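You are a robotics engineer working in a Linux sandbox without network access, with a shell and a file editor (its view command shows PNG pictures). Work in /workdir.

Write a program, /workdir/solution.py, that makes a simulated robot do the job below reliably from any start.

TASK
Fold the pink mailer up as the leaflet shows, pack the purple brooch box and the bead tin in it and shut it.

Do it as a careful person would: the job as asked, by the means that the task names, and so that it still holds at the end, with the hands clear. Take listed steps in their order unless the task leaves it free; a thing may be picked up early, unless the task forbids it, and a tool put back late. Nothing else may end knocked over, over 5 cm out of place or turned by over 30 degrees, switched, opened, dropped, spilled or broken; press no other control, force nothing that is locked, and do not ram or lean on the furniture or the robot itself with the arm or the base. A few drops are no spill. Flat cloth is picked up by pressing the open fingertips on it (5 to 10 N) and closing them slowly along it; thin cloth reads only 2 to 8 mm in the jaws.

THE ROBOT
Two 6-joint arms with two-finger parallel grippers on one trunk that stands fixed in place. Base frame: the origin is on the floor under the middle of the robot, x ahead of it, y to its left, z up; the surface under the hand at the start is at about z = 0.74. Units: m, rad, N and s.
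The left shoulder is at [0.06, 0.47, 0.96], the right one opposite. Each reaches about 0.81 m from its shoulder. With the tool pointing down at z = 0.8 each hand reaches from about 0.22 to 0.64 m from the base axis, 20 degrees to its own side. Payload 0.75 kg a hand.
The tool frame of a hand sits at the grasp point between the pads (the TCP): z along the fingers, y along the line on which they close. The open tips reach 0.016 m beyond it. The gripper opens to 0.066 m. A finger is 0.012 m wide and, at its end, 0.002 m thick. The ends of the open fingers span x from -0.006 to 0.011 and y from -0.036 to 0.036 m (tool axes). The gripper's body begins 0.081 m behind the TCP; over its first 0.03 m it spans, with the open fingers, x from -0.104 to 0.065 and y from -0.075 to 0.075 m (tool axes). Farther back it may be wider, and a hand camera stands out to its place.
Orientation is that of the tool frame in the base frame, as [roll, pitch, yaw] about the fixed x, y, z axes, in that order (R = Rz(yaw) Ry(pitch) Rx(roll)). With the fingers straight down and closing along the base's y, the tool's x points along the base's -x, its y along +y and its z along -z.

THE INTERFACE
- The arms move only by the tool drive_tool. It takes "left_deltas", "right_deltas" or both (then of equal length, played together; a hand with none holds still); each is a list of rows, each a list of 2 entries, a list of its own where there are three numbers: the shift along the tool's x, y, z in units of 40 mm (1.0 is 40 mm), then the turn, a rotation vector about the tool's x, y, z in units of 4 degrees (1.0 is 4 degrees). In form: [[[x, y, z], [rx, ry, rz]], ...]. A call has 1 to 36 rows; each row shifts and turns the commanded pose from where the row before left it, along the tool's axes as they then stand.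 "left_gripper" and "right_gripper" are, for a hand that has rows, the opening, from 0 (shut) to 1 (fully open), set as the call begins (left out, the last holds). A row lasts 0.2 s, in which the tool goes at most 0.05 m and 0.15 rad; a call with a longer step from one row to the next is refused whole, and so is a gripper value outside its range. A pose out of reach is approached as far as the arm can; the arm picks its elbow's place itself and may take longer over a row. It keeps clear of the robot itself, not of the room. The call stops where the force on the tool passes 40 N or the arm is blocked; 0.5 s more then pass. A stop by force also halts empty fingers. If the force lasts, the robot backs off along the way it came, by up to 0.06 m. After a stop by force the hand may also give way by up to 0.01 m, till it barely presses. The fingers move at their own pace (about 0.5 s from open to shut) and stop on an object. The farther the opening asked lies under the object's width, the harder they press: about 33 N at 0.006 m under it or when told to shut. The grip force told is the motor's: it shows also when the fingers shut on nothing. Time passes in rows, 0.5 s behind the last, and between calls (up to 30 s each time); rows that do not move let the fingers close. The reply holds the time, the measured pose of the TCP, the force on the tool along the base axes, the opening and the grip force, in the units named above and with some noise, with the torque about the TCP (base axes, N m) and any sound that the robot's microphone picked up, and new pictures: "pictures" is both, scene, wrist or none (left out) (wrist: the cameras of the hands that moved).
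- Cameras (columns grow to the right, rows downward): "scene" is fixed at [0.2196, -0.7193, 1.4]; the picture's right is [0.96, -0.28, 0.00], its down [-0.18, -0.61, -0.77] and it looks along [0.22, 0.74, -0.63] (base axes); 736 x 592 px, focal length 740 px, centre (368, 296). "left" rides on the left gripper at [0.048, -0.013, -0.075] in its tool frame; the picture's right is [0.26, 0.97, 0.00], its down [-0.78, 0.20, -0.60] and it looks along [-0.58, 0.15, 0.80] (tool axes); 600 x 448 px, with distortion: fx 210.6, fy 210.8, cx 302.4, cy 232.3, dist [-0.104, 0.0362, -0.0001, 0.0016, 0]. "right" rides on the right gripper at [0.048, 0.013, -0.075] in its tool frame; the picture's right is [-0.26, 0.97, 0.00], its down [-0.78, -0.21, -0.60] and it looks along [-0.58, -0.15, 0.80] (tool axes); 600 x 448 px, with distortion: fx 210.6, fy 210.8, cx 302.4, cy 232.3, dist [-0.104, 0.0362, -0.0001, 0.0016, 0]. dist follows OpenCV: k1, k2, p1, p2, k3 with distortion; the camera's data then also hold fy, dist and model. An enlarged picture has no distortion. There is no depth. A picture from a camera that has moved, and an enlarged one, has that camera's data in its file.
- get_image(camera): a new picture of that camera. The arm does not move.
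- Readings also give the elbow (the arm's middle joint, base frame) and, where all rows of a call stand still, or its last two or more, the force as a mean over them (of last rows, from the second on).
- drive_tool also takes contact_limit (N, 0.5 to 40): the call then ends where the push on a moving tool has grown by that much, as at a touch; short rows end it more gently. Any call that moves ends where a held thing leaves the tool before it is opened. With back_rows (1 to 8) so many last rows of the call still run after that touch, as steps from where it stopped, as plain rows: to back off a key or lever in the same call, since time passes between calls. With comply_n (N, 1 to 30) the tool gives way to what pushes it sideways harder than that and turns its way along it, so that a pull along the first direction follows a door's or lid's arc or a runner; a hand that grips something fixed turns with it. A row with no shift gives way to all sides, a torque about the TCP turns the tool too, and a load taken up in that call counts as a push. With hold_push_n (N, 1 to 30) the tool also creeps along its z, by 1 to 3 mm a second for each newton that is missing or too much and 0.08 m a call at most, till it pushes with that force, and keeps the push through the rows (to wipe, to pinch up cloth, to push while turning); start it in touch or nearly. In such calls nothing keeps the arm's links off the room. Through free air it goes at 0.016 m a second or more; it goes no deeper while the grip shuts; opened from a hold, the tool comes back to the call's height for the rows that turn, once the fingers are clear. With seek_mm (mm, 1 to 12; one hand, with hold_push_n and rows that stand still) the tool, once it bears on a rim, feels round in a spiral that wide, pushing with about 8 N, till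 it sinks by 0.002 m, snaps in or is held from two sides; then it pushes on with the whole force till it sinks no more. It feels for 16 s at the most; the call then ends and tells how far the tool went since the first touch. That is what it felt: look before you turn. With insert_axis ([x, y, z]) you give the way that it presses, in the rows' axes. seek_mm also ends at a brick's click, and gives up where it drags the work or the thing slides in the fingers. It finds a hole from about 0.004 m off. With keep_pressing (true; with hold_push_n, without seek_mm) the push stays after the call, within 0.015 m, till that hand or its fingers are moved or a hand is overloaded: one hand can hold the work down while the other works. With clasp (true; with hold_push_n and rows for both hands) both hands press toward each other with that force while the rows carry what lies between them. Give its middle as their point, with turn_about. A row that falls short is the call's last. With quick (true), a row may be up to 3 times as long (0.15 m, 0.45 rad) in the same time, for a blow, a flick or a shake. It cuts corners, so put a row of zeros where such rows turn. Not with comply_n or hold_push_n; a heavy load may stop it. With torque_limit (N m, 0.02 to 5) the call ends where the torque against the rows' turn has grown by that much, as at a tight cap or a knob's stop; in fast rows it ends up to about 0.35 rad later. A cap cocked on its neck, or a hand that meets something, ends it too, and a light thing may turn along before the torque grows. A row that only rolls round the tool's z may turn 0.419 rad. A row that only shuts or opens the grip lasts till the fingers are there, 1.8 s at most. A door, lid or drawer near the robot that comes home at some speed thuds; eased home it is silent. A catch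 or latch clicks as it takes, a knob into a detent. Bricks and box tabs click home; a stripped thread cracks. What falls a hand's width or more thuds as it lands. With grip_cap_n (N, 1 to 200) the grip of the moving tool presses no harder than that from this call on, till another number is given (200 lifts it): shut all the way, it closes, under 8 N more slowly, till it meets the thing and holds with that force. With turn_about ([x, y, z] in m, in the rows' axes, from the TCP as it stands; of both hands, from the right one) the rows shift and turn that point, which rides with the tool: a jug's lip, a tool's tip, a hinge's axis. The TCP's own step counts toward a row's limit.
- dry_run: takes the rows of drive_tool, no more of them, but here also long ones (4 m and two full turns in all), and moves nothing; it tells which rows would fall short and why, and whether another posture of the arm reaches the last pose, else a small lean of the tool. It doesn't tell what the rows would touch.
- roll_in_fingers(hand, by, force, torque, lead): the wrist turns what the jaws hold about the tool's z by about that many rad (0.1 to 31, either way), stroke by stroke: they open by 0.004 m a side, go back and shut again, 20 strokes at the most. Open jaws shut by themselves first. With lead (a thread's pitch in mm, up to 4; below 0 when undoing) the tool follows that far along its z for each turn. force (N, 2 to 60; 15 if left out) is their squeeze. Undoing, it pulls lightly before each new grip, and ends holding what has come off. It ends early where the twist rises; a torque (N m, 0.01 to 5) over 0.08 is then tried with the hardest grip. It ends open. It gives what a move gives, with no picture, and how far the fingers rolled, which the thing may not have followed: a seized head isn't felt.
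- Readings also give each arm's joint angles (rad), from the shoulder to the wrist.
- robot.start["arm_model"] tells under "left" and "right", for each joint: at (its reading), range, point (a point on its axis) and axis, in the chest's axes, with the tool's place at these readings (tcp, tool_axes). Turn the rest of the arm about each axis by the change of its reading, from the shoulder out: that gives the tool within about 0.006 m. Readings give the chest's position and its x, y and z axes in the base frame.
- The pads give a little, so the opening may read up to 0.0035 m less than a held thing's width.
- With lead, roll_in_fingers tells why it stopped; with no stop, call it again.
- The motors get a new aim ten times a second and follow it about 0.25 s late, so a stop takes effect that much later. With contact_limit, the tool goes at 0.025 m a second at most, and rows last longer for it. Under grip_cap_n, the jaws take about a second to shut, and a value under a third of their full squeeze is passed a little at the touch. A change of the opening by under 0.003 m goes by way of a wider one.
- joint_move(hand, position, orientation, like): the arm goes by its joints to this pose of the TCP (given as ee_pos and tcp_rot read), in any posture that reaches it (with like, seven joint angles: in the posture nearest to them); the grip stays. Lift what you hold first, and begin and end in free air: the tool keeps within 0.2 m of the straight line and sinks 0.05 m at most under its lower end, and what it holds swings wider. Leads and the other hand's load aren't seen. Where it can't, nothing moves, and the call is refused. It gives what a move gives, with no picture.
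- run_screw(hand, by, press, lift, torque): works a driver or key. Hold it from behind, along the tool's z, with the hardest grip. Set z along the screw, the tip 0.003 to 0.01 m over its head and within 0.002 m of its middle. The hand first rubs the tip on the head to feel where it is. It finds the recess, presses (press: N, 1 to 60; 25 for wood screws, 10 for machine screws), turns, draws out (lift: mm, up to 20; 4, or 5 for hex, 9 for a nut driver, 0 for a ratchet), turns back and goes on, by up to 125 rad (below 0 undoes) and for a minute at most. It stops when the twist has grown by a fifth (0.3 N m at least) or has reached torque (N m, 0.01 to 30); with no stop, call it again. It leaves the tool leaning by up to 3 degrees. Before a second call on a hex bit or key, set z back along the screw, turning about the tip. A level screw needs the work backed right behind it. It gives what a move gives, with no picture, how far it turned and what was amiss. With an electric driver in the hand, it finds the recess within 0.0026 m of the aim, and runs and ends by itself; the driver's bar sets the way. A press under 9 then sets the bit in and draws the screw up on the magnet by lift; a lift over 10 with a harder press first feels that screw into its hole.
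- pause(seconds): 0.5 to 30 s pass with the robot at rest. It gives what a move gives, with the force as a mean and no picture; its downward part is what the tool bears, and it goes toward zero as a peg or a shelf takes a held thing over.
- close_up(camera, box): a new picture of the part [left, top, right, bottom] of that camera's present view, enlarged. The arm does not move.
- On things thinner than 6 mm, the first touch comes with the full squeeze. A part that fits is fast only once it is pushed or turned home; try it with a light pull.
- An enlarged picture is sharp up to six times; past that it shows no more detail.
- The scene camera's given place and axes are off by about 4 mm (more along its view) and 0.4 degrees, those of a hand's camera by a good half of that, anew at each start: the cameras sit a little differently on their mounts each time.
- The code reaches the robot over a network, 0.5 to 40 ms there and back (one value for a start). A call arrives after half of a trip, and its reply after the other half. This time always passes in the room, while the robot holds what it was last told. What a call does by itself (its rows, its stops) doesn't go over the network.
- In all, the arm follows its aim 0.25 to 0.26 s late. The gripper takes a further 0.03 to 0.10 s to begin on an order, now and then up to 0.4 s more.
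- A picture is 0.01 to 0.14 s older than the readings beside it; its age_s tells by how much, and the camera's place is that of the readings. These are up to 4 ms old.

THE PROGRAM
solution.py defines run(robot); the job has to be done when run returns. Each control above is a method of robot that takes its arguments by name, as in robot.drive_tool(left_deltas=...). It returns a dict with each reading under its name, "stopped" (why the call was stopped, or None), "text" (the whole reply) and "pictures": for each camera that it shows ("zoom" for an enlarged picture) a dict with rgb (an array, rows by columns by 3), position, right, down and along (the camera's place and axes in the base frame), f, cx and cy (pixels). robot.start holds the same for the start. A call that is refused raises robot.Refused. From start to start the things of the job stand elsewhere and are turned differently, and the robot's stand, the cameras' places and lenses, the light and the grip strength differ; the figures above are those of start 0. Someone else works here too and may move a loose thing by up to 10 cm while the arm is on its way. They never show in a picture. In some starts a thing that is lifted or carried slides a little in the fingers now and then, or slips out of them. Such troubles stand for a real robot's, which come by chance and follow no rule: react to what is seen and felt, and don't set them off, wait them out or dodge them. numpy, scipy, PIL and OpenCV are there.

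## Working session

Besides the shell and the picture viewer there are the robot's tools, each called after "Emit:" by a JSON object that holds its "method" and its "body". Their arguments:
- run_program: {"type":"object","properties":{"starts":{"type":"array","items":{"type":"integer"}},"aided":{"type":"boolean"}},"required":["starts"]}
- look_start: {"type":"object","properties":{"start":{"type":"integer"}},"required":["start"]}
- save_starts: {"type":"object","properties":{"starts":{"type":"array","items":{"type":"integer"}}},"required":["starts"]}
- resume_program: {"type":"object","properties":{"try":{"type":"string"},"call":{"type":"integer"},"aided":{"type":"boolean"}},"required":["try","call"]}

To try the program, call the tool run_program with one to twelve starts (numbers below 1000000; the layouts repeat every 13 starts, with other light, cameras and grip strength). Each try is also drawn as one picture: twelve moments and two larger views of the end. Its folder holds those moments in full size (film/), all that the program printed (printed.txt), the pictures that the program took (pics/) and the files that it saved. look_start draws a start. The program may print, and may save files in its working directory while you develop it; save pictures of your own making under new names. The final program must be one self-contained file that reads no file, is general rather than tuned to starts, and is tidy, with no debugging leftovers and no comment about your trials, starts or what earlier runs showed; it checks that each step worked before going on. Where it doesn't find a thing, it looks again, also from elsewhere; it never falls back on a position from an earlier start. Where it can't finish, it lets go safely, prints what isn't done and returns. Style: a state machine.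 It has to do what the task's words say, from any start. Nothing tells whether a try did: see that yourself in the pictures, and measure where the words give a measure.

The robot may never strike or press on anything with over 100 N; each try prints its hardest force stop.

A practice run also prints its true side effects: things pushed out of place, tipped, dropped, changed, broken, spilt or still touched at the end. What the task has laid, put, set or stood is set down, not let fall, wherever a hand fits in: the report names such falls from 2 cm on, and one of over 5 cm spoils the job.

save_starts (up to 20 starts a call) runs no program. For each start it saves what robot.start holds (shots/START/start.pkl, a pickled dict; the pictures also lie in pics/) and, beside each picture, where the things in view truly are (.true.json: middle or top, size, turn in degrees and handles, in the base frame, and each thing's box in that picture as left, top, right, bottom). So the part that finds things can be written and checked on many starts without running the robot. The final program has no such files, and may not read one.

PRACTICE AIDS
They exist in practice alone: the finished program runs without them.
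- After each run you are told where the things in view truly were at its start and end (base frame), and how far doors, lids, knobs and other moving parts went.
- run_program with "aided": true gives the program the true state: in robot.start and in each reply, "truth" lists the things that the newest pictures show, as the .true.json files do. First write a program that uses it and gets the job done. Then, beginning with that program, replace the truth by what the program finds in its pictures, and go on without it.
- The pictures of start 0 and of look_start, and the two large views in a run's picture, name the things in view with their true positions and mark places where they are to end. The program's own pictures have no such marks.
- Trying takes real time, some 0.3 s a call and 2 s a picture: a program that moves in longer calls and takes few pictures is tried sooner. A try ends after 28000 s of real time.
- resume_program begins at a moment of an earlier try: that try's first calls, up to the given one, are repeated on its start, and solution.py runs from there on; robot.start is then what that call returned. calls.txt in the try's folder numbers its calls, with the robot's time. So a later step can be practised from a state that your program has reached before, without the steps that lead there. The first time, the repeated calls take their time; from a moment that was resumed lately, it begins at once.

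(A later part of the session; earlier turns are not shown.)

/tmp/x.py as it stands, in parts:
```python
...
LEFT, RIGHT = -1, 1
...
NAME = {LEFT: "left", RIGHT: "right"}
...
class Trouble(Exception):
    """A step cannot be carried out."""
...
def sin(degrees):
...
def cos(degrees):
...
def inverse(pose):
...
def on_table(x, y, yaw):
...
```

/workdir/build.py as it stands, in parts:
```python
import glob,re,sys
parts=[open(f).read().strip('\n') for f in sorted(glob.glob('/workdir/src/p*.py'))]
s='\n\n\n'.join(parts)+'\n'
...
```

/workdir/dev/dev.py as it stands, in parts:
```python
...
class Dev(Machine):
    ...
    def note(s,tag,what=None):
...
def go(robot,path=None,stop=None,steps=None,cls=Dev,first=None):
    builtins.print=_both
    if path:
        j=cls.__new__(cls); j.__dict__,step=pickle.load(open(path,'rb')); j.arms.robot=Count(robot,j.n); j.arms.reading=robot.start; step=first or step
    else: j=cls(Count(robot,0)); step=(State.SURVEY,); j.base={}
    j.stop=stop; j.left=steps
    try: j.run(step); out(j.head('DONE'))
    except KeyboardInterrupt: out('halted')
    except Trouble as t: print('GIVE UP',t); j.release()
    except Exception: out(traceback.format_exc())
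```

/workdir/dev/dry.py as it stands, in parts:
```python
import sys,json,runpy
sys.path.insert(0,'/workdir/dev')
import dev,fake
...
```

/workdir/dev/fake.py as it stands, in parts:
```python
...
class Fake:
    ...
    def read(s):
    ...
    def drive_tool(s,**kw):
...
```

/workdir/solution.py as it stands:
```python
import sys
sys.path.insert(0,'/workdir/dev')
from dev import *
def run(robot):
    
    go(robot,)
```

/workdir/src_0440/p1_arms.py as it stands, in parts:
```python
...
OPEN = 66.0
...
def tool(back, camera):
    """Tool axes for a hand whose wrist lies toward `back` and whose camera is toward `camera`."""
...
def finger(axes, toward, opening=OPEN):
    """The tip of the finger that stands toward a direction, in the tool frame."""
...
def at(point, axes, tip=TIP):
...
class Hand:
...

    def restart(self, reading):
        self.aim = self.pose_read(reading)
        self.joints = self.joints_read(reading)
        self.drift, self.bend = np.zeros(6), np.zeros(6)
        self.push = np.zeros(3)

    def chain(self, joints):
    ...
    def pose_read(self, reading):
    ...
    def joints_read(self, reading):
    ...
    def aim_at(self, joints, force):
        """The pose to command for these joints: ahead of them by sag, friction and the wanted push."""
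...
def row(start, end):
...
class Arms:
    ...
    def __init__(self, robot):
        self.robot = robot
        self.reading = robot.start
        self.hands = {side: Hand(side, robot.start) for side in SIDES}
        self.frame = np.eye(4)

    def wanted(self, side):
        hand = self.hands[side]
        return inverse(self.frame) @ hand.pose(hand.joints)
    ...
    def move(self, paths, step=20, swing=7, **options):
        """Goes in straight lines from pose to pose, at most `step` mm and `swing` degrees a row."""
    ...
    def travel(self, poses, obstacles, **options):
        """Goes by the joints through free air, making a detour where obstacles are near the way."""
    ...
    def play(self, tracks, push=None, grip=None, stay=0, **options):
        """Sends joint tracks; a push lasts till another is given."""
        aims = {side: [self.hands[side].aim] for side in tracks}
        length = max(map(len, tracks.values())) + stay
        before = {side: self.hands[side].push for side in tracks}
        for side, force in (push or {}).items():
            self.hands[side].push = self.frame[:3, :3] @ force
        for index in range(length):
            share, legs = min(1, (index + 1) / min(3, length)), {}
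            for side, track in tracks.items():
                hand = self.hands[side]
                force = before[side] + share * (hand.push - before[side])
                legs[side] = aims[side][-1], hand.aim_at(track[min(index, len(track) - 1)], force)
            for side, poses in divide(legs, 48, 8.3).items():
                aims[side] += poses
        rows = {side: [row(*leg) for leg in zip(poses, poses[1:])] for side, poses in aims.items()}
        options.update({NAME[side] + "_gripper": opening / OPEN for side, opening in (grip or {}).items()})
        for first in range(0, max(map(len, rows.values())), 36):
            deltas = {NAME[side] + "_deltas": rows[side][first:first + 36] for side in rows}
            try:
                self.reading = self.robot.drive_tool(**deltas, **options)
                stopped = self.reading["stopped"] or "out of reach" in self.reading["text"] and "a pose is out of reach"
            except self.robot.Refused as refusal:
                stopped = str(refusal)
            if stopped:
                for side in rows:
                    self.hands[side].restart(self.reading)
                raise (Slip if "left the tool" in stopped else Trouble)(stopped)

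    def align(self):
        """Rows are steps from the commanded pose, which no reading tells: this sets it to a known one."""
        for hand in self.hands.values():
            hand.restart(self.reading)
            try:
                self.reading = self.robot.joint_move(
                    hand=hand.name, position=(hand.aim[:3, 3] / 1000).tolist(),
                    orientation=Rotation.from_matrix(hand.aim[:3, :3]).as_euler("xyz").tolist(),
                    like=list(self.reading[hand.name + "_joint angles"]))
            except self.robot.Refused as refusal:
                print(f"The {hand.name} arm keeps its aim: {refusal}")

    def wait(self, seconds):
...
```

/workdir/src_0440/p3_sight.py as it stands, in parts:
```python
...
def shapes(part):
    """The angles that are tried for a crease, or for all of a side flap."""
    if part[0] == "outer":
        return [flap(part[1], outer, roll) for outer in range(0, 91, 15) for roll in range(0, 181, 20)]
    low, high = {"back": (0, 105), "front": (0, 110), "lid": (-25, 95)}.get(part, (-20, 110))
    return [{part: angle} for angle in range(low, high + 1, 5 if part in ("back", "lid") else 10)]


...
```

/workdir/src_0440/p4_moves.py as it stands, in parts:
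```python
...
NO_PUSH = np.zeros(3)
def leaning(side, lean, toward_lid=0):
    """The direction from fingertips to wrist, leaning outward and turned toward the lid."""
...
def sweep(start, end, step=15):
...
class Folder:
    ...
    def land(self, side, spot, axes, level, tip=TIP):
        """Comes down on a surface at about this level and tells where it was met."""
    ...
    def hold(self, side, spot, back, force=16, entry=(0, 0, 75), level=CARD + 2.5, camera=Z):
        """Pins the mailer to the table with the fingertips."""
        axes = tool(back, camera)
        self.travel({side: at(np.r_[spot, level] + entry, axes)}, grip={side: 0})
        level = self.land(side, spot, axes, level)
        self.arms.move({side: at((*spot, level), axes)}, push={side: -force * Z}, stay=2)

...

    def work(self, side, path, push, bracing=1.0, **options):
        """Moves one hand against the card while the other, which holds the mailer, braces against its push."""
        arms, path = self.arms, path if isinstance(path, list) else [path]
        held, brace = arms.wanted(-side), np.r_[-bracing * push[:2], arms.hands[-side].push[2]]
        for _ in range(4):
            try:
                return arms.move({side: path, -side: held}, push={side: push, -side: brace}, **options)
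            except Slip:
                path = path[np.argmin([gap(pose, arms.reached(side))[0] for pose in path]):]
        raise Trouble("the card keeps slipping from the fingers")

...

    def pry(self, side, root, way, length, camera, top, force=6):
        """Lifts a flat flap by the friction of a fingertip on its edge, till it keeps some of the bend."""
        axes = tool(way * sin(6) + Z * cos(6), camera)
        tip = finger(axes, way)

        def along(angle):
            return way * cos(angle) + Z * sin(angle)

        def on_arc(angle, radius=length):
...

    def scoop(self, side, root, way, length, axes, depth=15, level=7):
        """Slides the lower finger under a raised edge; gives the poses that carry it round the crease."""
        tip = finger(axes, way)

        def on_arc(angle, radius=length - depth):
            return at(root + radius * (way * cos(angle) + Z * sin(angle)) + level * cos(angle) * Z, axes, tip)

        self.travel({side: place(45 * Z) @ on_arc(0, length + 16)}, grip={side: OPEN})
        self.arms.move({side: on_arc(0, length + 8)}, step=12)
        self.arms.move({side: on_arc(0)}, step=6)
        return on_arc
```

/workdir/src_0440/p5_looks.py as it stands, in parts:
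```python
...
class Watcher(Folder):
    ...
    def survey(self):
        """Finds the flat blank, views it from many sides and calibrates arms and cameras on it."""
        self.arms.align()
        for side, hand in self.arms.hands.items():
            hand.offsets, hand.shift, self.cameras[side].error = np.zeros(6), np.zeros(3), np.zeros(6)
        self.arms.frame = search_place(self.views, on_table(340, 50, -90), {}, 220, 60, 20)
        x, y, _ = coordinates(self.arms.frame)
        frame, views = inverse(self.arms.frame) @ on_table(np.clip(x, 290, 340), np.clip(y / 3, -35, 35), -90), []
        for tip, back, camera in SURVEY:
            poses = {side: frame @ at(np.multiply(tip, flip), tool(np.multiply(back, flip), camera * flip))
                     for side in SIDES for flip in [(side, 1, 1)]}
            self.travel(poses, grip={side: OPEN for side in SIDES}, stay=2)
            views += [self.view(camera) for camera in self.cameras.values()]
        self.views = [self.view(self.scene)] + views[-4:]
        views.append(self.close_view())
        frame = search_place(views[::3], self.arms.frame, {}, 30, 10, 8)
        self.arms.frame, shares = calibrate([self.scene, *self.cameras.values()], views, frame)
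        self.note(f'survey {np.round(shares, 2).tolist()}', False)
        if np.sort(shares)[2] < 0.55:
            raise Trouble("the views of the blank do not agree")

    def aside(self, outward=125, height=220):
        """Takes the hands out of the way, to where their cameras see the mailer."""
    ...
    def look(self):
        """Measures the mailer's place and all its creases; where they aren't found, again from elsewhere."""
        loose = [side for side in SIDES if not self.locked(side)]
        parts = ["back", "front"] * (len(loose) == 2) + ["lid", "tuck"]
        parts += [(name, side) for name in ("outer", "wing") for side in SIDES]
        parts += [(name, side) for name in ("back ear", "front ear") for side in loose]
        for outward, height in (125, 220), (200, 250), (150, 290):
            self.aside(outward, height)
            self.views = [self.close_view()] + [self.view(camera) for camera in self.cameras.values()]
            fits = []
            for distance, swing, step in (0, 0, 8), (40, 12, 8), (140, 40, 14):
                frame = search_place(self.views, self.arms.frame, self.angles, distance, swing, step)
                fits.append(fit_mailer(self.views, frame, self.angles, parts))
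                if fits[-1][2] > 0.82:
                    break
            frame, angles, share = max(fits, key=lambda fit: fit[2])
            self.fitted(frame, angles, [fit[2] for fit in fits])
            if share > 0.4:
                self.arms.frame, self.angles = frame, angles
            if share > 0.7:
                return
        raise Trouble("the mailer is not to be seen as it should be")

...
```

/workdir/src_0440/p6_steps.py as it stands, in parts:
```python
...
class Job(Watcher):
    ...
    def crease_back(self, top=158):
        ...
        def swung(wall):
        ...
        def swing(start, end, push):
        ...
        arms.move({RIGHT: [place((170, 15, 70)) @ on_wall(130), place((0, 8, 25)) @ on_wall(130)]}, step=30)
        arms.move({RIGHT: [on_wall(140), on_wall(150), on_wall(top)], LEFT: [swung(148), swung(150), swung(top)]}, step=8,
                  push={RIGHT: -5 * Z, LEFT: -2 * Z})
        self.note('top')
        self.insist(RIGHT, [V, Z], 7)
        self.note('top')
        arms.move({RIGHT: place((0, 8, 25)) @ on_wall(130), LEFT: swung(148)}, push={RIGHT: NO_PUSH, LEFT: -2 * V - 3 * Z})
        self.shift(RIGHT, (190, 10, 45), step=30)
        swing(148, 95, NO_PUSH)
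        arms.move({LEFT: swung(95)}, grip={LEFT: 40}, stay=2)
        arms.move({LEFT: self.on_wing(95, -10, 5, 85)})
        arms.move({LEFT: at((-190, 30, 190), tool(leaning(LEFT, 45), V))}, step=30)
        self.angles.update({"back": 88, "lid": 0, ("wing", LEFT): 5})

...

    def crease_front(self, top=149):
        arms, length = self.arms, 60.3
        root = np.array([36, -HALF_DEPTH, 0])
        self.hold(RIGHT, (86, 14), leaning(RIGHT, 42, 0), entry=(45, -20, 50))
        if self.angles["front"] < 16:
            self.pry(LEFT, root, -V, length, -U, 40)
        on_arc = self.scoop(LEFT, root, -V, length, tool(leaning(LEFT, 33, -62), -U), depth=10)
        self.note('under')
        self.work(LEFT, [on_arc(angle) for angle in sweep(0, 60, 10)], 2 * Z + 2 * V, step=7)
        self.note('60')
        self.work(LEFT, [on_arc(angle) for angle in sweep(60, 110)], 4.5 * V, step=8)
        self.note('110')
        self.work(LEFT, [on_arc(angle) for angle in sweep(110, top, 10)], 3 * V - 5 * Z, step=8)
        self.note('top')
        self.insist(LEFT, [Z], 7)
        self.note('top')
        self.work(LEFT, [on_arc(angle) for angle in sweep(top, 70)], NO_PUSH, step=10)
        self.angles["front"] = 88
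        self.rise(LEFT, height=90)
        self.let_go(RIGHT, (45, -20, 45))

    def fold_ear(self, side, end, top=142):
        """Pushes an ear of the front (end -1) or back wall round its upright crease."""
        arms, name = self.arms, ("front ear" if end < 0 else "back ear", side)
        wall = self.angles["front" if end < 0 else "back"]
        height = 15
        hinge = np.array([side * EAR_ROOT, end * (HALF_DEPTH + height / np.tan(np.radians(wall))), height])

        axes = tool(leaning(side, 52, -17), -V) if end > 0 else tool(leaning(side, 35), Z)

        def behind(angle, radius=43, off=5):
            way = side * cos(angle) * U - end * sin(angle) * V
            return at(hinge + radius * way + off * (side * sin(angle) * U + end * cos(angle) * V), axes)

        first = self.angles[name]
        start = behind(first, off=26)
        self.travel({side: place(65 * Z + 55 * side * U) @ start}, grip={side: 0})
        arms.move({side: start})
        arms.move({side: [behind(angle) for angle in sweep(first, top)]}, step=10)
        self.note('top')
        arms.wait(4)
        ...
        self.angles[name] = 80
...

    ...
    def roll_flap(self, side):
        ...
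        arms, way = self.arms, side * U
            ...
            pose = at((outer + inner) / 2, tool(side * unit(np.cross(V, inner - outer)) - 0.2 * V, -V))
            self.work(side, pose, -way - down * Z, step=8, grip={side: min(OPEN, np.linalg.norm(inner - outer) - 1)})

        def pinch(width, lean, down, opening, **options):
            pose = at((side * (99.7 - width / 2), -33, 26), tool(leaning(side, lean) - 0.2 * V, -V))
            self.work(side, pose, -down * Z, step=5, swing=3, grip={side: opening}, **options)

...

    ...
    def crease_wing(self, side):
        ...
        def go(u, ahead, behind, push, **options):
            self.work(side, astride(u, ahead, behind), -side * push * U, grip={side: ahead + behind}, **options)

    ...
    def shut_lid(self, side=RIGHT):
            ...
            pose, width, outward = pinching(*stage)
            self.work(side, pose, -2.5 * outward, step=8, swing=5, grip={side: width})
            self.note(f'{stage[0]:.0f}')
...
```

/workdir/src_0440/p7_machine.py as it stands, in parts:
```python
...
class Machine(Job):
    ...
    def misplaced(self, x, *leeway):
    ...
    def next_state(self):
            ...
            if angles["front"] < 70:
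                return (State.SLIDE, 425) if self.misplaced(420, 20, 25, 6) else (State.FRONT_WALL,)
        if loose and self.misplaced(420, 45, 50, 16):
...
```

```bash
cd /workdir && python - <<'E'
import re
def sub(f,a,b,n=1):
    s=open(f).read(); assert s.count(a)>=1,(f,a); open(f,'w').write(s.replace(a,b) if n==0 else s.replace(a,b,n))
f='src/p1_arms.py'
sub(f,'''    def restart(self, reading):
        self.aim = self.pose_read(reading)
        self.joints = self.joints_read(reading)
        self.drift, self.bend = np.zeros(6), np.zeros(6)
        self.push = np.zeros(3)
''','''    def restart(self, reading):
        """At the start and after a stop, the motors aim so that the arm rests where it is."""
        self.joints = self.joints_read(reading)
        self.drift, self.bend, self.push = np.zeros(6), np.zeros(6), np.zeros(3)
        self.aim_at(self.joints, self.push)
''')
sub(f,'''        self.frame = np.eye(4)

    def wanted''','''        self.frame = np.eye(4)
        self.aligned = False

    def wanted''')
sub(f,'''                    self.hands[side].restart(self.reading)
                raise''','''                    self.hands[side].restart(self.reading)
                self.aligned = False
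                raise''')
sub(f,'''    def align(self):
        """Rows are steps from the commanded pose, which no reading tells: this sets it to a known one."""
        for hand in self.hands.values():
''','''    def jaws(self, openings, rows=1):
        """Opens or shuts the jaws while the arms stand still."""
        orders = {NAME[side] + "_gripper": opening / OPEN for side, opening in openings.items()}
        orders.update({NAME[side] + "_deltas": [row(np.eye(4), np.eye(4))] * rows for side in openings})
        self.reading = self.robot.drive_tool(**orders)

    def align(self):
        """Rows are steps from the commanded pose, which no reading tells: this sets it to a known one."""
        if self.aligned:
            return
        self.aligned = True
        for hand in self.hands.values():
''')
f='src/p3_sight.py'
sub(f,'''.get(part, (-20, 110))''','''.get(part, (-20, 110))
    low = -60 if "ear" in part[0] else low''')
f='src/p4_moves.py'
s=open(f).read()
a=s.index('    def pry('); b=s.index('    def scoop(')
s=s[:a]+'''    def pry(self, side, root, way, length, camera, top, force=9):
        """Lifts a flat flap by the friction of a fingertip on its edge, till it keeps some of the bend."""
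        axes = tool(way * sin(6) + Z * cos(6), camera)
        tip = finger(axes, way)

        def along(angle):
            return way * cos(angle) + Z * sin(angle)

        def on_arc(angle, radius=length):
            return at(root + radius * along(angle) + level * Z, axes, tip)

        for margin in 6, 9, 12:
            outside = root + way * (length + margin)
            self.travel({side: at(outside + 50 * Z, axes, tip)}, grip={side: OPEN})
            level = self.land(side, outside[:2], axes, 1.5, tip) - 0.3
            self.work(side, on_arc(0, length - 1), -force * way - 2 * Z, bracing=0.5, step=2, stay=2)
            self.work(side, [on_arc(angle) for angle in sweep(0, top, 8)], -force * along(top / 2), bracing=0.7, step=11)
            if np.linalg.norm(self.tip(side, tip) - root - level * Z) > length - 8:
                self.note('pried')
                self.arms.wait(3)
                return self.work(side, on_arc(top - 8, length + 16), NO_PUSH)
            self.note('pry slipped')
            self.work(side, on_arc(top, length + 16), NO_PUSH)
        raise Trouble("the edge of a flap slips from the fingertip")

'''+s[b:]
open(f,'w').write(s)
sub(f,'''    def work(self, side, path, push, bracing=1.0, **options):
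        """Moves one hand against the card while the other, which holds the mailer, braces against its push."""
        arms, path = self.arms, path if isinstance(path, list) else [path]
''','''    def work(self, side, path, push, bracing=1.0, opening=None, **options):
        """Moves one hand against the card while the other, which holds the mailer, braces against its push."""
        arms, path = self.arms, path if isinstance(path, list) else [path]
        if opening is not None:
            arms.jaws({side: opening})
''')
f='src/p6_steps.py'
sub(f,'''        swing(148, 95, NO_PUSH)
''','''        swing(148, 95, NO_PUSH)
        start, held = arms.frame, swung(95)
        arms.move({LEFT: inverse(start) @ on_table(440, 8, -86) @ held}, step=14, swing=2)
        arms.frame = on_table(440, 8, -86)
''')
sub(f,'def crease_front(self, top=149)','def crease_front(self, top=144)')
sub(f,'self.hold(RIGHT, (86, 14), leaning(RIGHT, 42, 0), entry=(45, -20, 50))','self.hold(RIGHT, (86, 14), leaning(RIGHT, 42, 0), 21, entry=(45, -20, 50))')
sub(f,'self.pry(LEFT, root, -V, length, -U, 40)','self.pry(LEFT, root, -V, length, -U, 44, 13)')
sub(f,'grip={side: min(OPEN, np.linalg.norm(inner - outer) - 1)})','opening=min(OPEN, np.linalg.norm(inner - outer) - 1))')
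sub(f,'step=5, swing=3, grip={side: opening}, **options)','step=5, swing=3, opening=opening, **options)')
sub(f,'-side * push * U, grip={side: ahead + behind}, **options)','-side * push * U, opening=ahead + behind, **options)')
sub(f,'step=8, swing=5, grip={side: width})','step=8, swing=5, opening=width)')
sub(f,"        start, held = arms.frame, swung(95)\n        arms.move({LEFT: inverse(start) @ on_table(440, 8, -86) @ held}, step=14, swing=2)\n        arms.frame = on_table(440, 8, -86)\n",
"        ahead = on_table(440, 8, -86)\n        arms.move({LEFT: inverse(arms.frame) @ ahead @ swung(95)}, step=14, swing=2)\n        arms.frame = ahead\n")
f='src/p5_looks.py'
sub(f,'''        for outward, height in (125, 220), (200, 250), (150, 290):
            self.aside(outward, height)
''','''        self.arms.align()
        for outward, height in (125, 220), (200, 250), (150, 290):
            self.aside(outward, height)
''')
f='src/p7_machine.py'
sub(f,"self.misplaced(420, 20, 25, 6)","self.misplaced(425, 30, 35, 10)")
f='dev/dev.py'
sub(f,'''    builtins.print=_both
''','''    builtins.print=_both
    if isinstance(path,list):
        cands=path; path=None
        for c in cands:
            run,n=c.split(':'); d=f'/workdir/runs/{run}'
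            t=[float(l.split()[1]) for l in open(d+'/calls.txt') if l.split()[0]==n][0]
            if abs(t-robot.start['clock'])<0.15: path=f'{d}/st{int(n):03d}.pkl'
        assert path or robot.start['clock']==0
''')
sub(f,"step=first or step","step=first or step; j.arms.__dict__.setdefault('aligned',True)")
E
cat > dev/ed.py <<'E'
def sub(f,a,b,n=1):
    f=f if '/' in f else [g for g in __import__('glob').glob('/workdir/src/p*.py') if g.split('/')[-1].startswith(f)][0]
    s=open(f).read(); assert s.count(a)>=1,(f,a)
    assert n!=1 or s.count(a)==1,('many',f,a)
    open(f,'w').write(s.replace(a,b))
def between(f,a,b,new):
    f=f if '/' in f else [g for g in __import__('glob').glob('/workdir/src/p*.py') if g.split('/')[-1].startswith(f)][0]
    s=open(f).read(); i=s.index(a); j=s.index(b,i+1) if b else len(s); open(f,'w').write(s[:i]+new+s[j:])
E
./usedev.sh "path=['061_start0:171'],stop=lambda s:s[0] in (State.WINGS,State.CARRY),steps=9"; python build.py /tmp/x.py
```

```text
1489 lines; longest 127
```

Emit:
{"method": "resume_program", "body": {"try": "061_start0", "call": 171, "aided": true}}

```text
start 0: the program ran to its end; ended at 852 s after 308 calls; force stops 2, the hardest at 40 N; side effects: none; picture: runs/062_start0/film.png
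truly, at the start (base frame, m): pink mailer middle [0.333, 0.057, 0.741], turned -123.0 degrees; purple brooch box middle [0.285, 0.367, 0.749], turned 43.0 degrees; pink mailer inside top [0.337, 0.055, 0.743], turned -123.0 degrees; bead tin middle [0.316, -0.266, 0.748], turned -38.0 degrees; pink mailer right back ear middle [0.343, -0.095, 0.741], turned to 0.0 degrees (shut 90.0, open 0.0); pink mailer left inner wall middle [0.44, 0.222, 0.741], turned to 0.0 degrees (shut 90.0, open 0.0); pink mailer left wall top middle [0.422, 0.194, 0.741], turned to 0.0 degrees (shut 90.0, open 0.0); pink mailer right outer wall middle [0.263, -0.051, 0.741], turned to 0.0 degrees (shut 90.0, open 0.0); pink mailer right wall top middle [0.245, -0.079, 0.741], turned to 0.0 degrees (shut 90.0, open 0.0); pink mailer left outer wall middle [0.404, 0.166, 0.741], turned to 0.0 degrees (shut 90.0, open 0.0); pink mailer right lid wing middle [0.428, -0.135, 0.741], turned to 0.0 degrees (shut 90.0, open 0.0); pink mailer back wall middle [0.411, 0.007, 0.741], turned to -0.0 degrees (shut 90.0, open 0.0); pink mailer right inner wall middle [0.227, -0.107, 0.741], turned to 0.0 degrees (shut 90.0, open 0.0); pink mailer left front ear middle [0.324, 0.209, 0.741], turned to -0.0 degrees (shut 90.0, open 0.0); pink mailer lid middle [0.487, -0.042, 0.741], turned to -0.0 degrees (shut 90.0, open 0.0); pink mailer right front ear middle [0.191, 0.004, 0.741], turned to -0.0 degrees (shut 90.0, open 0.0)
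truly, at the end (base frame, m): pink mailer middle [0.42, 0.0, 0.741], turned -97.0 degrees; purple brooch box middle [0.402, 0.393, 0.749], turned 0.0 degrees; pink mailer inside top [0.424, 0.0, 0.743], turned -97.0 degrees; bead tin middle [0.402, -0.399, 0.748], turned -1.0 degrees; pink mailer left inner wall middle [0.435, 0.119, 0.804], turned to 67.1 degrees (shut 90.0, open 0.0); pink mailer right lid wing middle [0.475, -0.117, 0.863], turned to -0.2 degrees (shut 90.0, open 0.0); pink mailer left lid wing middle [0.501, 0.1, 0.863], turned to 5.4 degrees (shut 90.0, open 0.0); pink mailer tuck flap middle [0.495, -0.009, 0.949], turned to 0.1 degrees (shut 90.0, open 0.0); pink mailer left wall top middle [0.439, 0.144, 0.785], turned to 40.2 degrees (shut 90.0, open 0.0); pink mailer right front ear middle [0.371, -0.094, 0.772], turned to 79.3 degrees (shut 90.0, open 0.0); pink mailer left front ear middle [0.397, 0.102, 0.772], turned to 83.8 degrees (shut 90.0, open 0.0); pink mailer left outer wall middle [0.436, 0.121, 0.762], turned to 41.4 degrees (shut 90.0, open 0.0); pink mailer lid middle [0.489, -0.008, 0.862], turned to -0.1 degrees (shut 90.0, open 0.0); pink mailer right back ear middle [0.444, -0.103, 0.772], turned to 80.5 degrees (shut 90.0, open 0.0); pink mailer left back ear middle [0.469, 0.094, 0.772], turned to 81.8 degrees (shut 90.0, open 0.0); pink mailer front wall middle [0.357, 0.008, 0.772], turned to 86.6 degrees (shut 90.0, open 0.0)
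truly, parts that move: pink mailer right back ear turns from 90 (shut) to 0 (open) degrees: 0 at the start, -32.4 to 140.6 on the way, 80.5 at the end; pink mailer left inner wall turns from 90 (shut) to 0 (open) degrees: 0 at the start, 0 to 117.5 on the way, 67.1 at the end; pink mailer left wall top turns from 90 (shut) to 0 (open) degrees: 0 at the start, -0.2 to 72.7 on the way, 40.2 at the end; pink mailer right outer wall turns from 90 (shut) to 0 (open) degrees: 0 at the start, 0 to 0.7 on the way, 0 at the end; pink mailer right wall top turns from 90 (shut) to 0 (open) degrees: 0 at the start, -0.1 to 0 on the way, -0 at the end; pink mailer left outer wall turns from 90 (shut) to 0 (open) degrees: 0 at the start, 0 to 92.2 on the way, 41.4 at the end; pink mailer right lid wing turns from 90 (shut) to 0 (open) degrees: 0 at the start, -0.3 to 0.6 on the way, -0.2 at the end; pink mailer back wall turns from 90 (shut) to 0 (open) degrees: -0 at the start, -0.1 to 149.3 on the way, 86.2 at the end
Trying to raise the front wall: stopped in row 7 (left hand): the force on the tool passed its limit at 40 N (the readings are from after the stop); the commanded pose is now the measured one.
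Trying to roll the side walls over the ears: the edge of a flap slips from the fingertip.
Trying to roll the side walls over the ears: stopped in row 5 (left hand): the force on the tool passed its limit at 40 N (the readings are from after the stop); the commanded pose is now the measured one.
```

```bash
cd /workdir; cat runs/$(ls runs | tail -1)/out.txt | cut -c1-230
```

```text
[171 309s] FRONT_WALL
[180] STOPPED stopped in row 7 (left hand): the force on the tool passed its limit at 40 N (the readings
!! Trying to raise the front wall: stopped in row 7 (left hand): the force on the tool passed its limit at 40 N (the readings are from after the stop); the commanded pose is now the measured one.
 [193 347s] look [410 -5 -94] q86 err[-0.4 0.7 0.4]
[193 347s] FRONT_WALL
 [203 372s] pried dM[-1 5 -2] fw=27 lwt=-0 |l [32 -79 28] e[-4.3 -7.4 -14 ] w66 |r [88 14 5] e[1.6 -0.2 -0.1] w0
 [210 381s] under dM[-1 5 -2] fw=11 lwt=-0 |l [37 -87 22] e[1.5 -4.3 -1.6] w66 |r [87 14 5] e[0.8 -0.3 -0.1] w0
 [213 385s] 60 dM[-1 6 -2] fw=52 |l [39 -66 60] e[3.4 -8.5 -3.7] w66 |r [87 14 5] e[0.8 -0.1 0.1] w0
 [216 387s] 110 dM[-1 7 -3] fw=111 |l [37 -12 64] e[0.7 4 3 ] w66 |r [87 14 5] e[1.2 -0.4 0.2] w0
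 [219 389s] top dM[-1 7 -3] fw=144 lfe=-19 rfe=-19 |l [35 7 45] e[-0.5 -0.6 4.4] w66 |r [88 14 4] e[1.7 -0.1 -0.3] w0
 [228 397s] top dM[-1 7 -3] fw=148 lfe=-32 rfe=-32 |l [35 9 41] e[-1.1 1.2 1 ] w65 |r [87 14 5] e[1.4 -0.2 -0.2] w0
 [239 413s] look [416 -5 -96] q76/76/75 err[-1 1.1 -0.3] fw=88 lfe=5(-15!) rfe=80(-15!)
[239 413s] EARS -1
 [247 446s] top dM[-1 1 -0] bw=85 lbe=138 lfe=-15 lwt=-0 rfe=-15 |l [-67 34 14] e[-2.7 0.4 -1.3] w0 |r [22 -21 3] e[2.4 -1 -0 ] w0
 [255 464s] top dM[2 4 -2] bw=83 fw=82 lbe=80 lfe=144 lwt=0 rfe=-15 |l [-67 -29 15] e[-2.5 2.8 -0.3] w0 |r [24 -19 2] e[4.1 1.3 -0.3] w0
 [266 483s] look [416 -10 -99] q90 err[-0.1 0.6 -0.1] fw=82 lbe=81 lfe=89(84!) rfe=80(-15!)
[266 483s] EARS 1
 [274 512s] top dM[-0 1 -0] bw=85 lfe=84 rbe=140 rfe=-15 |l [-22 -23 1] e[-1.7 -2.5 -0.4] w0 |r [66 34 15] e[1.8 0.5 0.3] w0
 [285 530s] look [414 -7 -99] q91 err[-1 1.4 -0.1] rbe=80 rfe=-13
[285 530s] EARS 1
 [294 562s] top dM[-1 0 -0] lfe=84 rfe=138 |l [-23 -21 2] e[-3 -1.3 -0.4] w0 |r [66 -31 16] e[2.3 2.4 0.9] w0
 [305 581s] look [412 -5 -99] q93 err[-0.4 0.9 -0.1] rfe=77
[305 581s] SIDE_WALL -1
 [315 608s] pry slipped dM[1 1 -0] liw=34 low=8 lwt=24 |l [-153 -10 53] e[13.6 -6.3 -1.4] w66 |r [25 -18 3] e[1 -0.1 0 ] w0
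 [323 616s] pry slipped dM[-0 -0 1] liw=30 low=16 lwt=22 |l [-149 -13 50] e[17.5 -8.6 -3.6] w66 |r [24 -19 2] e[0 -1.2 -0 ] w0
 [331 624s] pry slipped dM[-2 -1 1] liw=26 low=21 lwt=19 |l [-148 -14 50] e[18.2 -9.9 -3.8] w66 |r [22 -20 3] e[-2.5 -1.5 0.1] w0
!! Trying to roll the side walls over the ears: the edge of a flap slips from the fingertip.
 [345 642s] look [410 -4 -97] q87 err[-0.3 0.9 -0.4] lwt=12 liw=9
[345 642s] SIDE_WALL -1
 [356 678s] raised dM[-0 1 -0] liw=14 lwt=9 rfe=80 rwt=-0 |l [-183 -5 149] e[-0.5 -1 -0.4] w66 |r [25 -18 2] e[1.3 0.1 -0.2] w0
[369] STOPPED stopped in row 1 (left hand): the held thing left the tool; the commanded pose is now the 
[371] STOPPED stopped in row 1 (left hand): the held thing left the tool; the commanded pose is now the 
[375] STOPPED stopped in row 1 (left hand): the held thing left the tool; the commanded pose is now the 
 [388 713s] seated 71.2 dM[-3 3 1] liw=74 low=49 lwt=43 rfe=79 rwt=-0 |l [-104 -14 64] e[-11.6 -2.2 -5.8] w0 |r [27 -18 3] e[2.8 0.5 0.1] w0
 [398 726s] look [411 -2 -97] q94 err[-0.7 1.8 -0 ] lbe=89(81!) lfe=88 low=50 lwt=44 liw=61(67!) rfe=85(79!)
[398 726s] SIDE_WALL -1
 [433 780s] seated 71.4 dM[-14 0 -1] bw=86 lbe=84 lfe=84 liw=76 rfe=79 rwt=-0 |l [-103 -14 64] e[-11.4 -1.7 -6 ] w0 |r [30 -17 25] e[5.9 0.8 -2.1] w0
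 [443 793s] look [412 12 -97] q91 err[0.1 0.9 0.5] lbe=89(84!) liw=53(67!) rfe=103(79!)
[443 793s] SIDE_WALL -1
[466] STOPPED stopped in row 5 (left hand): the force on the tool passed its limit at 40 N (the readings
!! Trying to roll the side walls over the ears: stopped in row 5 (left hand): the force on the tool passed its limit at 40 N (the readings are from after the stop); the commanded pose is now the measured
 [479 851s] look [417 2 -97] q90 err[-0 0.5 0.4] lbe=87(82!) low=43 lwt=31(40!) liw=69 rbe=61(80!) rfe=95(79!)
[479 851s] EARS 1
halted
```

```bash
cd /workdir && grep -E "^(35[9]|3[67][0-9]|38[0-8]) " runs/062_start0/log.txt | cut -c1-130; cd dev;  python pr.py 062_start0 359 388 | grep ' l ' | cut -c1-130; ls -la --time-style=full-iso ../runs/062_start0/st*.pkl | awk '{print $7,$9}'
```

```text
359 679s l p[394 225 76] F[ 2 -1 3] q[ 15 27 125 88 49 -67] w65.9 | r p[389 -40 13] F[-2 -3 19] q[ 49 46 82 17 40 132] w0.0
360 683s l p[378 99 77] F[-6 6 5] q[ 35 31 116 102 39 -62] w65.9 | r p[389 -40 13] F[-2 -3 18] q[ 49 46 82 17 40 132] w0.0
361 684s l p[378 99 77] F[-6 6 4] q[ 35 31 116 102 39 -62] w65.9 | r p[389 -40 13] F[-1 -4 19] q[ 49 46 82 17 40 132] w0.0
362 685s l p[381 89 69] F[ 1 2 -5] q[ 40 30 112 83 26 -42] w65.9 | r p[389 -40 13] F[-1 -3 20] q[ 49 46 82 17 40 132] w0.0
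363 686s l p[383 90 70] F[-1 5 -4] q[ 40 30 112 82 26 -42] w55.5 | r p[389 -40 13] F[-1 -2 19] q[ 49 46 82 17 40 132] w0.0
364 687s l p[384 86 68] F[ 0 1 -3] q[ 42 29 109 65 22 -24] w55.3 | r p[389 -40 13] F[-2 -3 19] q[ 49 46 82 17 40 132] w0.0
365 688s l p[387 89 68] F[ 1 2 -3] q[ 42 29 109 64 21 -23] w42.6 | r p[389 -40 13] F[ 0 -3 19] q[ 49 46 82 17 40 132] w0.0
366 688s l p[388 88 69] F[ 2 1 -2] q[ 43 29 107 48 21 -8] w42.4 | r p[389 -40 13] F[ 0 -3 19] q[ 49 46 82 17 40 132] w0.0
367 689s l p[389 89 69] F[ 0 1 -2] q[ 43 29 107 47 21 -8] w33.6 | r p[389 -40 13] F[-1 -3 19] q[ 49 46 82 17 40 132] w0.0
368 690s l p[389 89 71] F[ 1 -1 -3] q[ 45 29 106 34 21 6] w32.7 | r p[389 -40 13] F[-1 -2 20] q[ 49 46 82 17 40 132] w0.0
369 691s l p[389 89 71] F[-1 1 1] q[ 44 29 106 35 21 4] w26.4 | r p[389 -40 13] F[-2 -3 1] q[ 49 46 82 17 40 132] w0.0
370 692s l p[389 90 71] F[-3 3 3] q[ 45 29 105 28 22 12] w26.5 | r p[389 -40 13] F[-1 -1 0] q[ 49 46 82 17 40 132] w0.0
371 694s l p[390 92 71] F[-1 1 1] q[ 45 29 105 27 23 12] w24.5 | r p[389 -40 14] F[-1 -1 -1] q[ 49 46 82 17 40 132] w0.0
372 694s l p[389 88 67] F[-3 5 7] q[ 47 30 101 10 27 29] w24.5 | r p[389 -40 14] F[-1 -1 -1] q[ 49 46 82 17 40 132] w0.0
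373 696s l p[388 88 65] F[-2 2 7] q[ 48 30 101 9 27 29] w23.2 | r p[389 -40 14] F[0 0 0] q[ 49 46 82 17 40 132] w0.0
374 696s l p[388 86 60] F[-4 4 6] q[49 32 98 1 30 37] w22.6 | r p[389 -40 14] F[-1 0 0] q[ 49 46 82 17 40 132] w0.0
375 697s l p[388 86 60] F[-1 2 0] q[49 32 98 1 31 37] w24.6 | r p[389 -40 14] F[-1 -1 1] q[ 49 46 82 17 40 132] w0.0
376 699s l p[392 81 52] F[-7 8 5] q[ 53 37 89 -13 43 50] w21.3 | r p[389 -42 14] F[0 1 1] q[ 48 46 82 17 40 132] w0.0
377 700s l p[393 84 52] F[-6 10 6] q[ 53 37 89 -14 43 50] w11.2 | r p[390 -42 14] F[0 0 2] q[ 48 46 82 17 40 132] w0.0
378 701s l p[391 88 52] F[ 8 -13 -5] q[50 34 96 -6 33 42] w10.2 | r p[390 -41 14] F[1 2 4] q[ 48 46 82 17 40 132] w0.0
379 703s l p[391 88 52] F[ 6 -10 -7] q[50 34 96 -6 33 42] w9.9 | r p[390 -41 14] F[2 2 3] q[ 48 46 82 17 40 132] w0.0
380 705s l p[391 86 50] F[-7 8 9] q[ 54 39 87 -17 48 53] w9.1 | r p[390 -42 14] F[1 2 2] q[ 48 46 82 17 40 132] w0.0
381 706s l p[390 87 45] F[-5 8 2] q[ 54 39 86 -17 49 53] w25.8 | r p[390 -42 14] F[1 2 2] q[ 48 46 82 17 40 132] w0.0
382 707s l p[390 82 54] F[ 6 -10 -6] q[ 53 36 90 -14 42 50] w25.8 | r p[390 -42 14] F[0 2 2] q[ 48 46 82 17 40 132] w0.0
383 708s l p[394 88 112] F[ 0 -1 -6] q[ 53 30 89 -12 50 48] w25.8 | r p[390 -42 14] F[2 2 2] q[ 48 46 82 17 40 132] w0.0
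384 709s l p[413 86 114] F[ 8 -9 -4] q[ 50 30 90 -10 43 45] w0.0 | r p[390 -42 14] F[1 1 2] q[ 48 46 82 17 40 132] w0.0
385 710s l p[413 85 102] F[0 0 3] q[ 50 31 91 -10 41 45] w0.0 | r p[390 -42 14] F[1 1 3] q[ 48 46 82 17 40 132] w0.0
386 711s l p[412 87 89] F[ 2 -1 4] q[ 50 32 91 -10 40 46] w0.0 | r p[390 -42 14] F[1 2 3] q[ 48 46 82 17 40 132] w0.0
387 712s l p[409 92 86] F[ 1 -1 3] q[ 50 32 91 -10 41 45] w0.0 | r p[390 -42 14] F[1 2 3] q[ 48 46 82 17 40 132] w0.0
388 713s l p[407 94 82] F[-1 2 5] q[ 50 32 92 -10 42 46] w0.0 | r p[390 -42 14] F[0 1 2] q[ 48 46 82 17 40 132] w0.0
359 l travel/roll_flap [-213.7  -33.8   74.9] e [-0.3 -0.8 -0.8] rot [ 0.1 -0.2  0.3] push [0. 0. 0.]
360 l work/roll_flap [-86.1 -34.6  76. ] e [-1.  -1.6  0. ] rot [-0.  -0.3 -0.1] push [1. 0. 0.]
362 l work/roll_flap [-77.7 -34.3  62.4] e [-1.8 -1.3 -1. ] rot [-0.1 -0.2  0.3] push [ 1.  0. -2.]
364 l work/roll_flap [-77.6 -33.2  57.9] e [ 0.1 -0.2  1.1] rot [ 0.1 -0.7  0.4] push [ 1.  0. -2.]
366 l work/roll_flap [-81.6 -31.4  56.7] e [0.2 1.6 3.1] rot [-0.1 -0.9  0.8] push [ 1.  0. -2.]
368 l work/roll_flap [-85.1 -30.8  56.5] e [0.4 2.2 4.5] rot [ 0.3 -0.7  1. ] push [ 1.  0. -2.]
370 l work/roll_flap [-87.6 -30.5  55.9] e [0.4 2.5 4.9] rot [ 0.7 -1.   0.7] push [ 1.  0. -2.]
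372 l work/roll_flap [-89.9 -30.8  50.8] e [-1.5  2.2  3.7] rot [ 0.5 -1.2  1.2] push [ 1.  0. -5.]
374 l work/roll_flap [-89.9 -31.7  42.9] e [-0.8  1.3  2. ] rot [ 0.4 -0.9  0.7] push [ 1.  0. -5.]
376 l work/pinch [-89.7 -28.4  34.8] e [-0.5  4.6  8.8] rot [ 1.  -1.5  0.7] push [ 0.  0. -4.]
378 l work/pinch [-93.7 -28.6  34.6] e [1.  4.4 8.6] rot [ 1.5 -1.1 -0.3] push [0. 0. 0.]
380 l work/pinch [-96.1 -30.1  32.9] e [-1.4  2.9  6.9] rot [ 1.1 -1.2  1. ] push [ 0.  0. -8.]
382 l work/pinch [-90.7 -29.4  36.7] e [ 4.   3.6 10.7] rot [ 1.4 -1.7  0.4] push [0. 0. 0.]
383 l rise/roll_flap [-96.7 -27.6  94.5] e [-2.   5.4  9.5] rot [ 1.5 -1.6  1.2] push [0. 0. 0.]
384 l seat_flap/fold_side [-95.   -6.8  95.9] e [-3.   5.2 10.9] rot [ 1.5 -1.2  1.1] push [0. 0. 0.]
385 l land/seat_flap [-94.8  -7.   84.2] e [-2.8  5.  11.2] rot [ 1.3 -1.3  1.1] push [0. 0. 0.]
386 l land/seat_flap [-96.9  -7.9  71.2] e [-4.9  4.1  6.2] rot [ 1.  -0.9  1.1] push [ 0.  0. -3.]
387 l seat_flap/fold_side [-100.8  -11.9   68.8] e [-8.8  0.1 -1.4] rot [-0.1  0.   1.2] push [ 0.  0. -8.]
388 l seat_flap/fold_side [-103.6  -14.2   64.4] e [-11.6  -2.2  -5.8] rot [-0.9  0.5  1.6] push [  0.   0. -14.]
04:52:11.994533931 ../runs/062_start0/st171.pkl
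04:53:06.622526615 ../runs/062_start0/st193.pkl
04:54:59.764204811 ../runs/062_start0/st239.pkl
04:56:23.513128909 ../runs/062_start0/st266.pkl
04:57:23.320303094 ../runs/062_start0/st285.pkl
04:58:10.972121494 ../runs/062_start0/st305.pkl
04:59:20.016651719 ../runs/062_start0/st345.pkl
05:02:12.938813762 ../runs/062_start0/st398.pkl
05:04:11.713395892 ../runs/062_start0/st443.pkl
05:05:47.048606890 ../runs/062_start0/st479.pkl
```

```bash
cd /workdir && python dev/lk.py runs/062_start0/look239.pkl; ls runs/062_start0/pics | head -3; ls runs | wc -l; ls dev/*.py | xargs grep -l "def roll" 
```

```text
203_right.json
203_right.png
225_zoom.json
77
```

View /workdir/v/o.jpg

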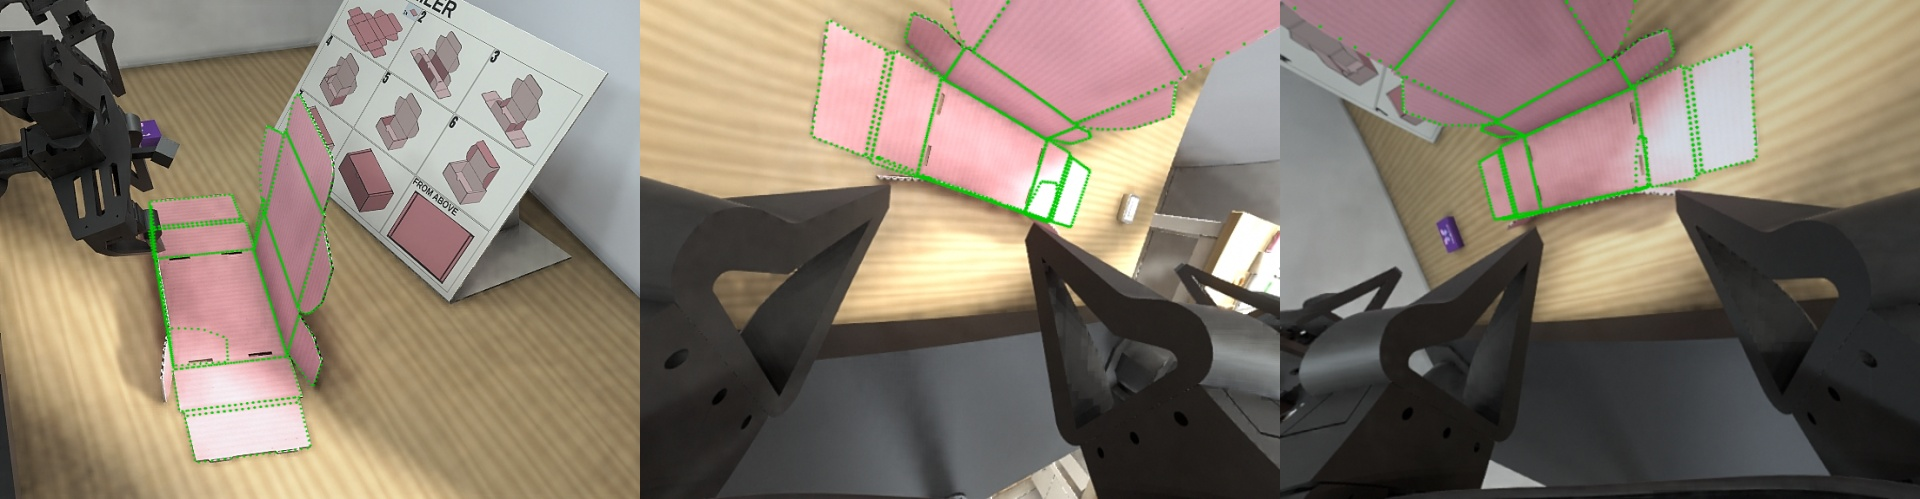

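```bash
cd /workdir && cat dev/lk.py dev/refit.py dev/dry.py | head -90; python - <<'E'
import sys; sys.path.insert(0,'/workdir/dev')
from ed import *
between('p1','    def jaws(','    def align(','')
sub('p4','''bracing=1.0, opening=None, **options)''','bracing=1.0, **options)')
sub('p4','''        if opening is not None:
            arms.jaws({side: opening})
''','')
sub('p6','opening=min(OPEN, np.linalg.norm(inner - outer) - 1))','grip={side: min(OPEN, np.linalg.norm(inner - outer) - 1)})')
sub('p6','opening=opening, **options)','grip={side: opening}, **options)')
sub('p6','opening=ahead + behind, **options)','grip={side: ahead + behind}, **options)')
sub('p6','opening=width)','grip={side: width})')
between('p4','        for margin in 6, 9, 12:','    def scoop(','''        outside = root + way * (length + 6)
        self.travel({side: at(outside + 45 * Z, axes, tip)}, grip={side: OPEN})
        level = self.land(side, outside[:2], axes, 1.5, tip) - 0.3
        self.work(side, on_arc(0, length - 1), -10 * way - 2 * Z, bracing=0.5, step=2, stay=2)
        self.work(side, [on_arc(angle) for angle in sweep(0, top, 8)], -force * along(top / 2), bracing=0.7, step=11)
        self.note('pried')
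        self.arms.wait(2)
        self.work(side, on_arc(top - 8, length + 16), NO_PUSH)

''')
sub('p4','top, force=9)','top, force=8)')
sub('p6','-U, 44, 13)','-U, 48, 11)')
sub('p4','''        level = self.land(side, spot, axes, level)
        self.arms.move({side: at((*spot, level), axes)}, push={side: -force * Z}, stay=2)''','''        met = self.land(side, spot, axes, level)
        if met > level + 5:
            raise Trouble("the fingers meet something above the place to hold")
        self.arms.move({side: at((*spot, met), axes)}, push={side: -force * Z}, stay=2)''')
sub('p6',"        first = self.angles[name]\n        start = behind(first, off=26)","        first = min(self.angles[name], 0) - 10\n        start = behind(first, off=22)")
sub('p6','''        self.angles["front"] = 88
''','''        self.angles.update({"front": 88, ("front ear", LEFT): -15, ("front ear", RIGHT): -15})
''')
sub('p6','''        self.angles.update({"back": 88, "lid": 0, ("wing", LEFT): 5})''','''        self.angles.update({"back": 85, "lid": 0, ("wing", LEFT): 5, ("back ear", LEFT): -14, ("back ear", RIGHT): -14})''')
E
```

```text
"""offline look tools"""
from dev import *
def load(f):
    d=pickle.load(open(f,'rb')); cams={c.name:c for c in d['cams']}; Vs=[]; ims=[]
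    for name,p in d['shots']:
        p={**p,'rgb':cv2.imdecode(p['rgb'],1)}; Vs.append(View(cams[name],p)); ims.append(p['rgb'])
    return d,Vs,ims
def draw(Vs,ims,frame,angles,votes=False,W=640):
    o=[]
    for v,im in zip(Vs,ims):
        im=im[...,::-1].copy()
        if votes: im=cv2.cvtColor(np.uint8(127+127*np.clip(v.votes[votes],-1,1)),cv2.COLOR_GRAY2BGR)
        if frame is not None:
          for n,P in standing(frame,angles).items():
            for p in v.project(apply(P,RIMS[n][:,:3]+Z*1.4)): cv2.circle(im,tuple(np.int32(np.clip(p,-9,2000)*8)),6,(0,200,0),-1,cv2.LINE_AA,3)
        o.append(cv2.resize(im,(W,int(W*0.78)),interpolation=cv2.INTER_AREA))
    return np.hstack(o)
if __name__=='__main__':
    rows=[]
    for f in sys.argv[1:]:
        if f=='v': rows.append(draw(Vs[-3:],ims[-3:],None,None,'mailer')); continue
        d,Vs,ims=load(f); rows.append(draw(Vs[-3:],ims[-3:],*d['fit']))
    cv2.imwrite('/workdir/v/o.jpg',np.vstack(rows))
"""refit saved looks with the current code: refit.py files"""
from lk import *
def refit(f):
    d,Vs,ims=load(f); Vs=Vs[-3:]; w=Watcher.__new__(Watcher); w.angles=d['angles']
    loose=[s for s in SIDES if not w.locked(s)]
    parts=["back","front"]*(len(loose)==2)+["lid","tuck"]+[(n,s) for n in("outer","wing") for s in SIDES]+[(n,s) for n in("back ear","front ear") for s in loose]
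    fits=[]
    for dist,sw,st in (0,0,8),(40,12,8),(140,40,14):
        fits.append(fit_mailer(Vs,search_place(Vs,d['frame'],d['angles'],dist,sw,st),d['angles'],parts))
        if fits[-1][2]>.82: break
    F,B,q=max(fits,key=lambda f:f[2]); m=d['T'].get('pink mailer'); A=d['A']
    print(f[-26:-4],'/'.join(f'{100*f[2]:.0f}' for f in fits),np.array(coordinates(inverse(F)@d['D']@tpose(m))) if m else '',' '.join(f'{k}={B[KEY[k]]:.0f}({A[k]:.0f})' for k in A if abs(A[k]-B[KEY[k]])>5))
    return Vs,ims[-3:],F,B
if __name__=='__main__':
    rows=[]
    for f in sys.argv[1:]:
        if f=='v': rows.append(draw(r[0],r[1],None,None,'mailer',520))
        elif f=='d': rows.append(draw(*r,W=520))
        else: r=refit(f)
    if rows: cv2.imwrite('/workdir/v/o.jpg',np.vstack(rows))
import sys,json,runpy
sys.path.insert(0,'/workdir/dev')
import dev,fake
from fake import *
class D(Dry):
    def save(s,n): print('--',n,f'{s.arms.robot.t:.0f}s')
def begin(robot,path=None,cls=None):
    j=dry(304); j.__class__=D; f=j.arms.robot
    j.things={t['name']:t for t in json.load(open('/workdir/shots/11/pics/000_scene.true.json'))['things']}
    if path:
        o=pickle.load(open(path,'rb')); j.angles=o['angles']; j.arms.frame=o['arms'].frame
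        for k in o:
            if k not in('arms','angles'): setattr(j,k,o[k])
        for s in SIDES: j.arms.hands[s].__dict__.update(o['arms'].hands[s].__dict__)
        j.arms.reading=f.read()
    global J; J=j
    return j
dev.begin=begin
try: runpy.run_path(sys.argv[1] if len(sys.argv)>1 else '/workdir/solution.py')['run'](None)
finally:
    if J.arms.robot.out: save(J.arms.robot.out)
print('total',round(J.arms.robot.t),'s',J.arms.robot.n,'calls')
```

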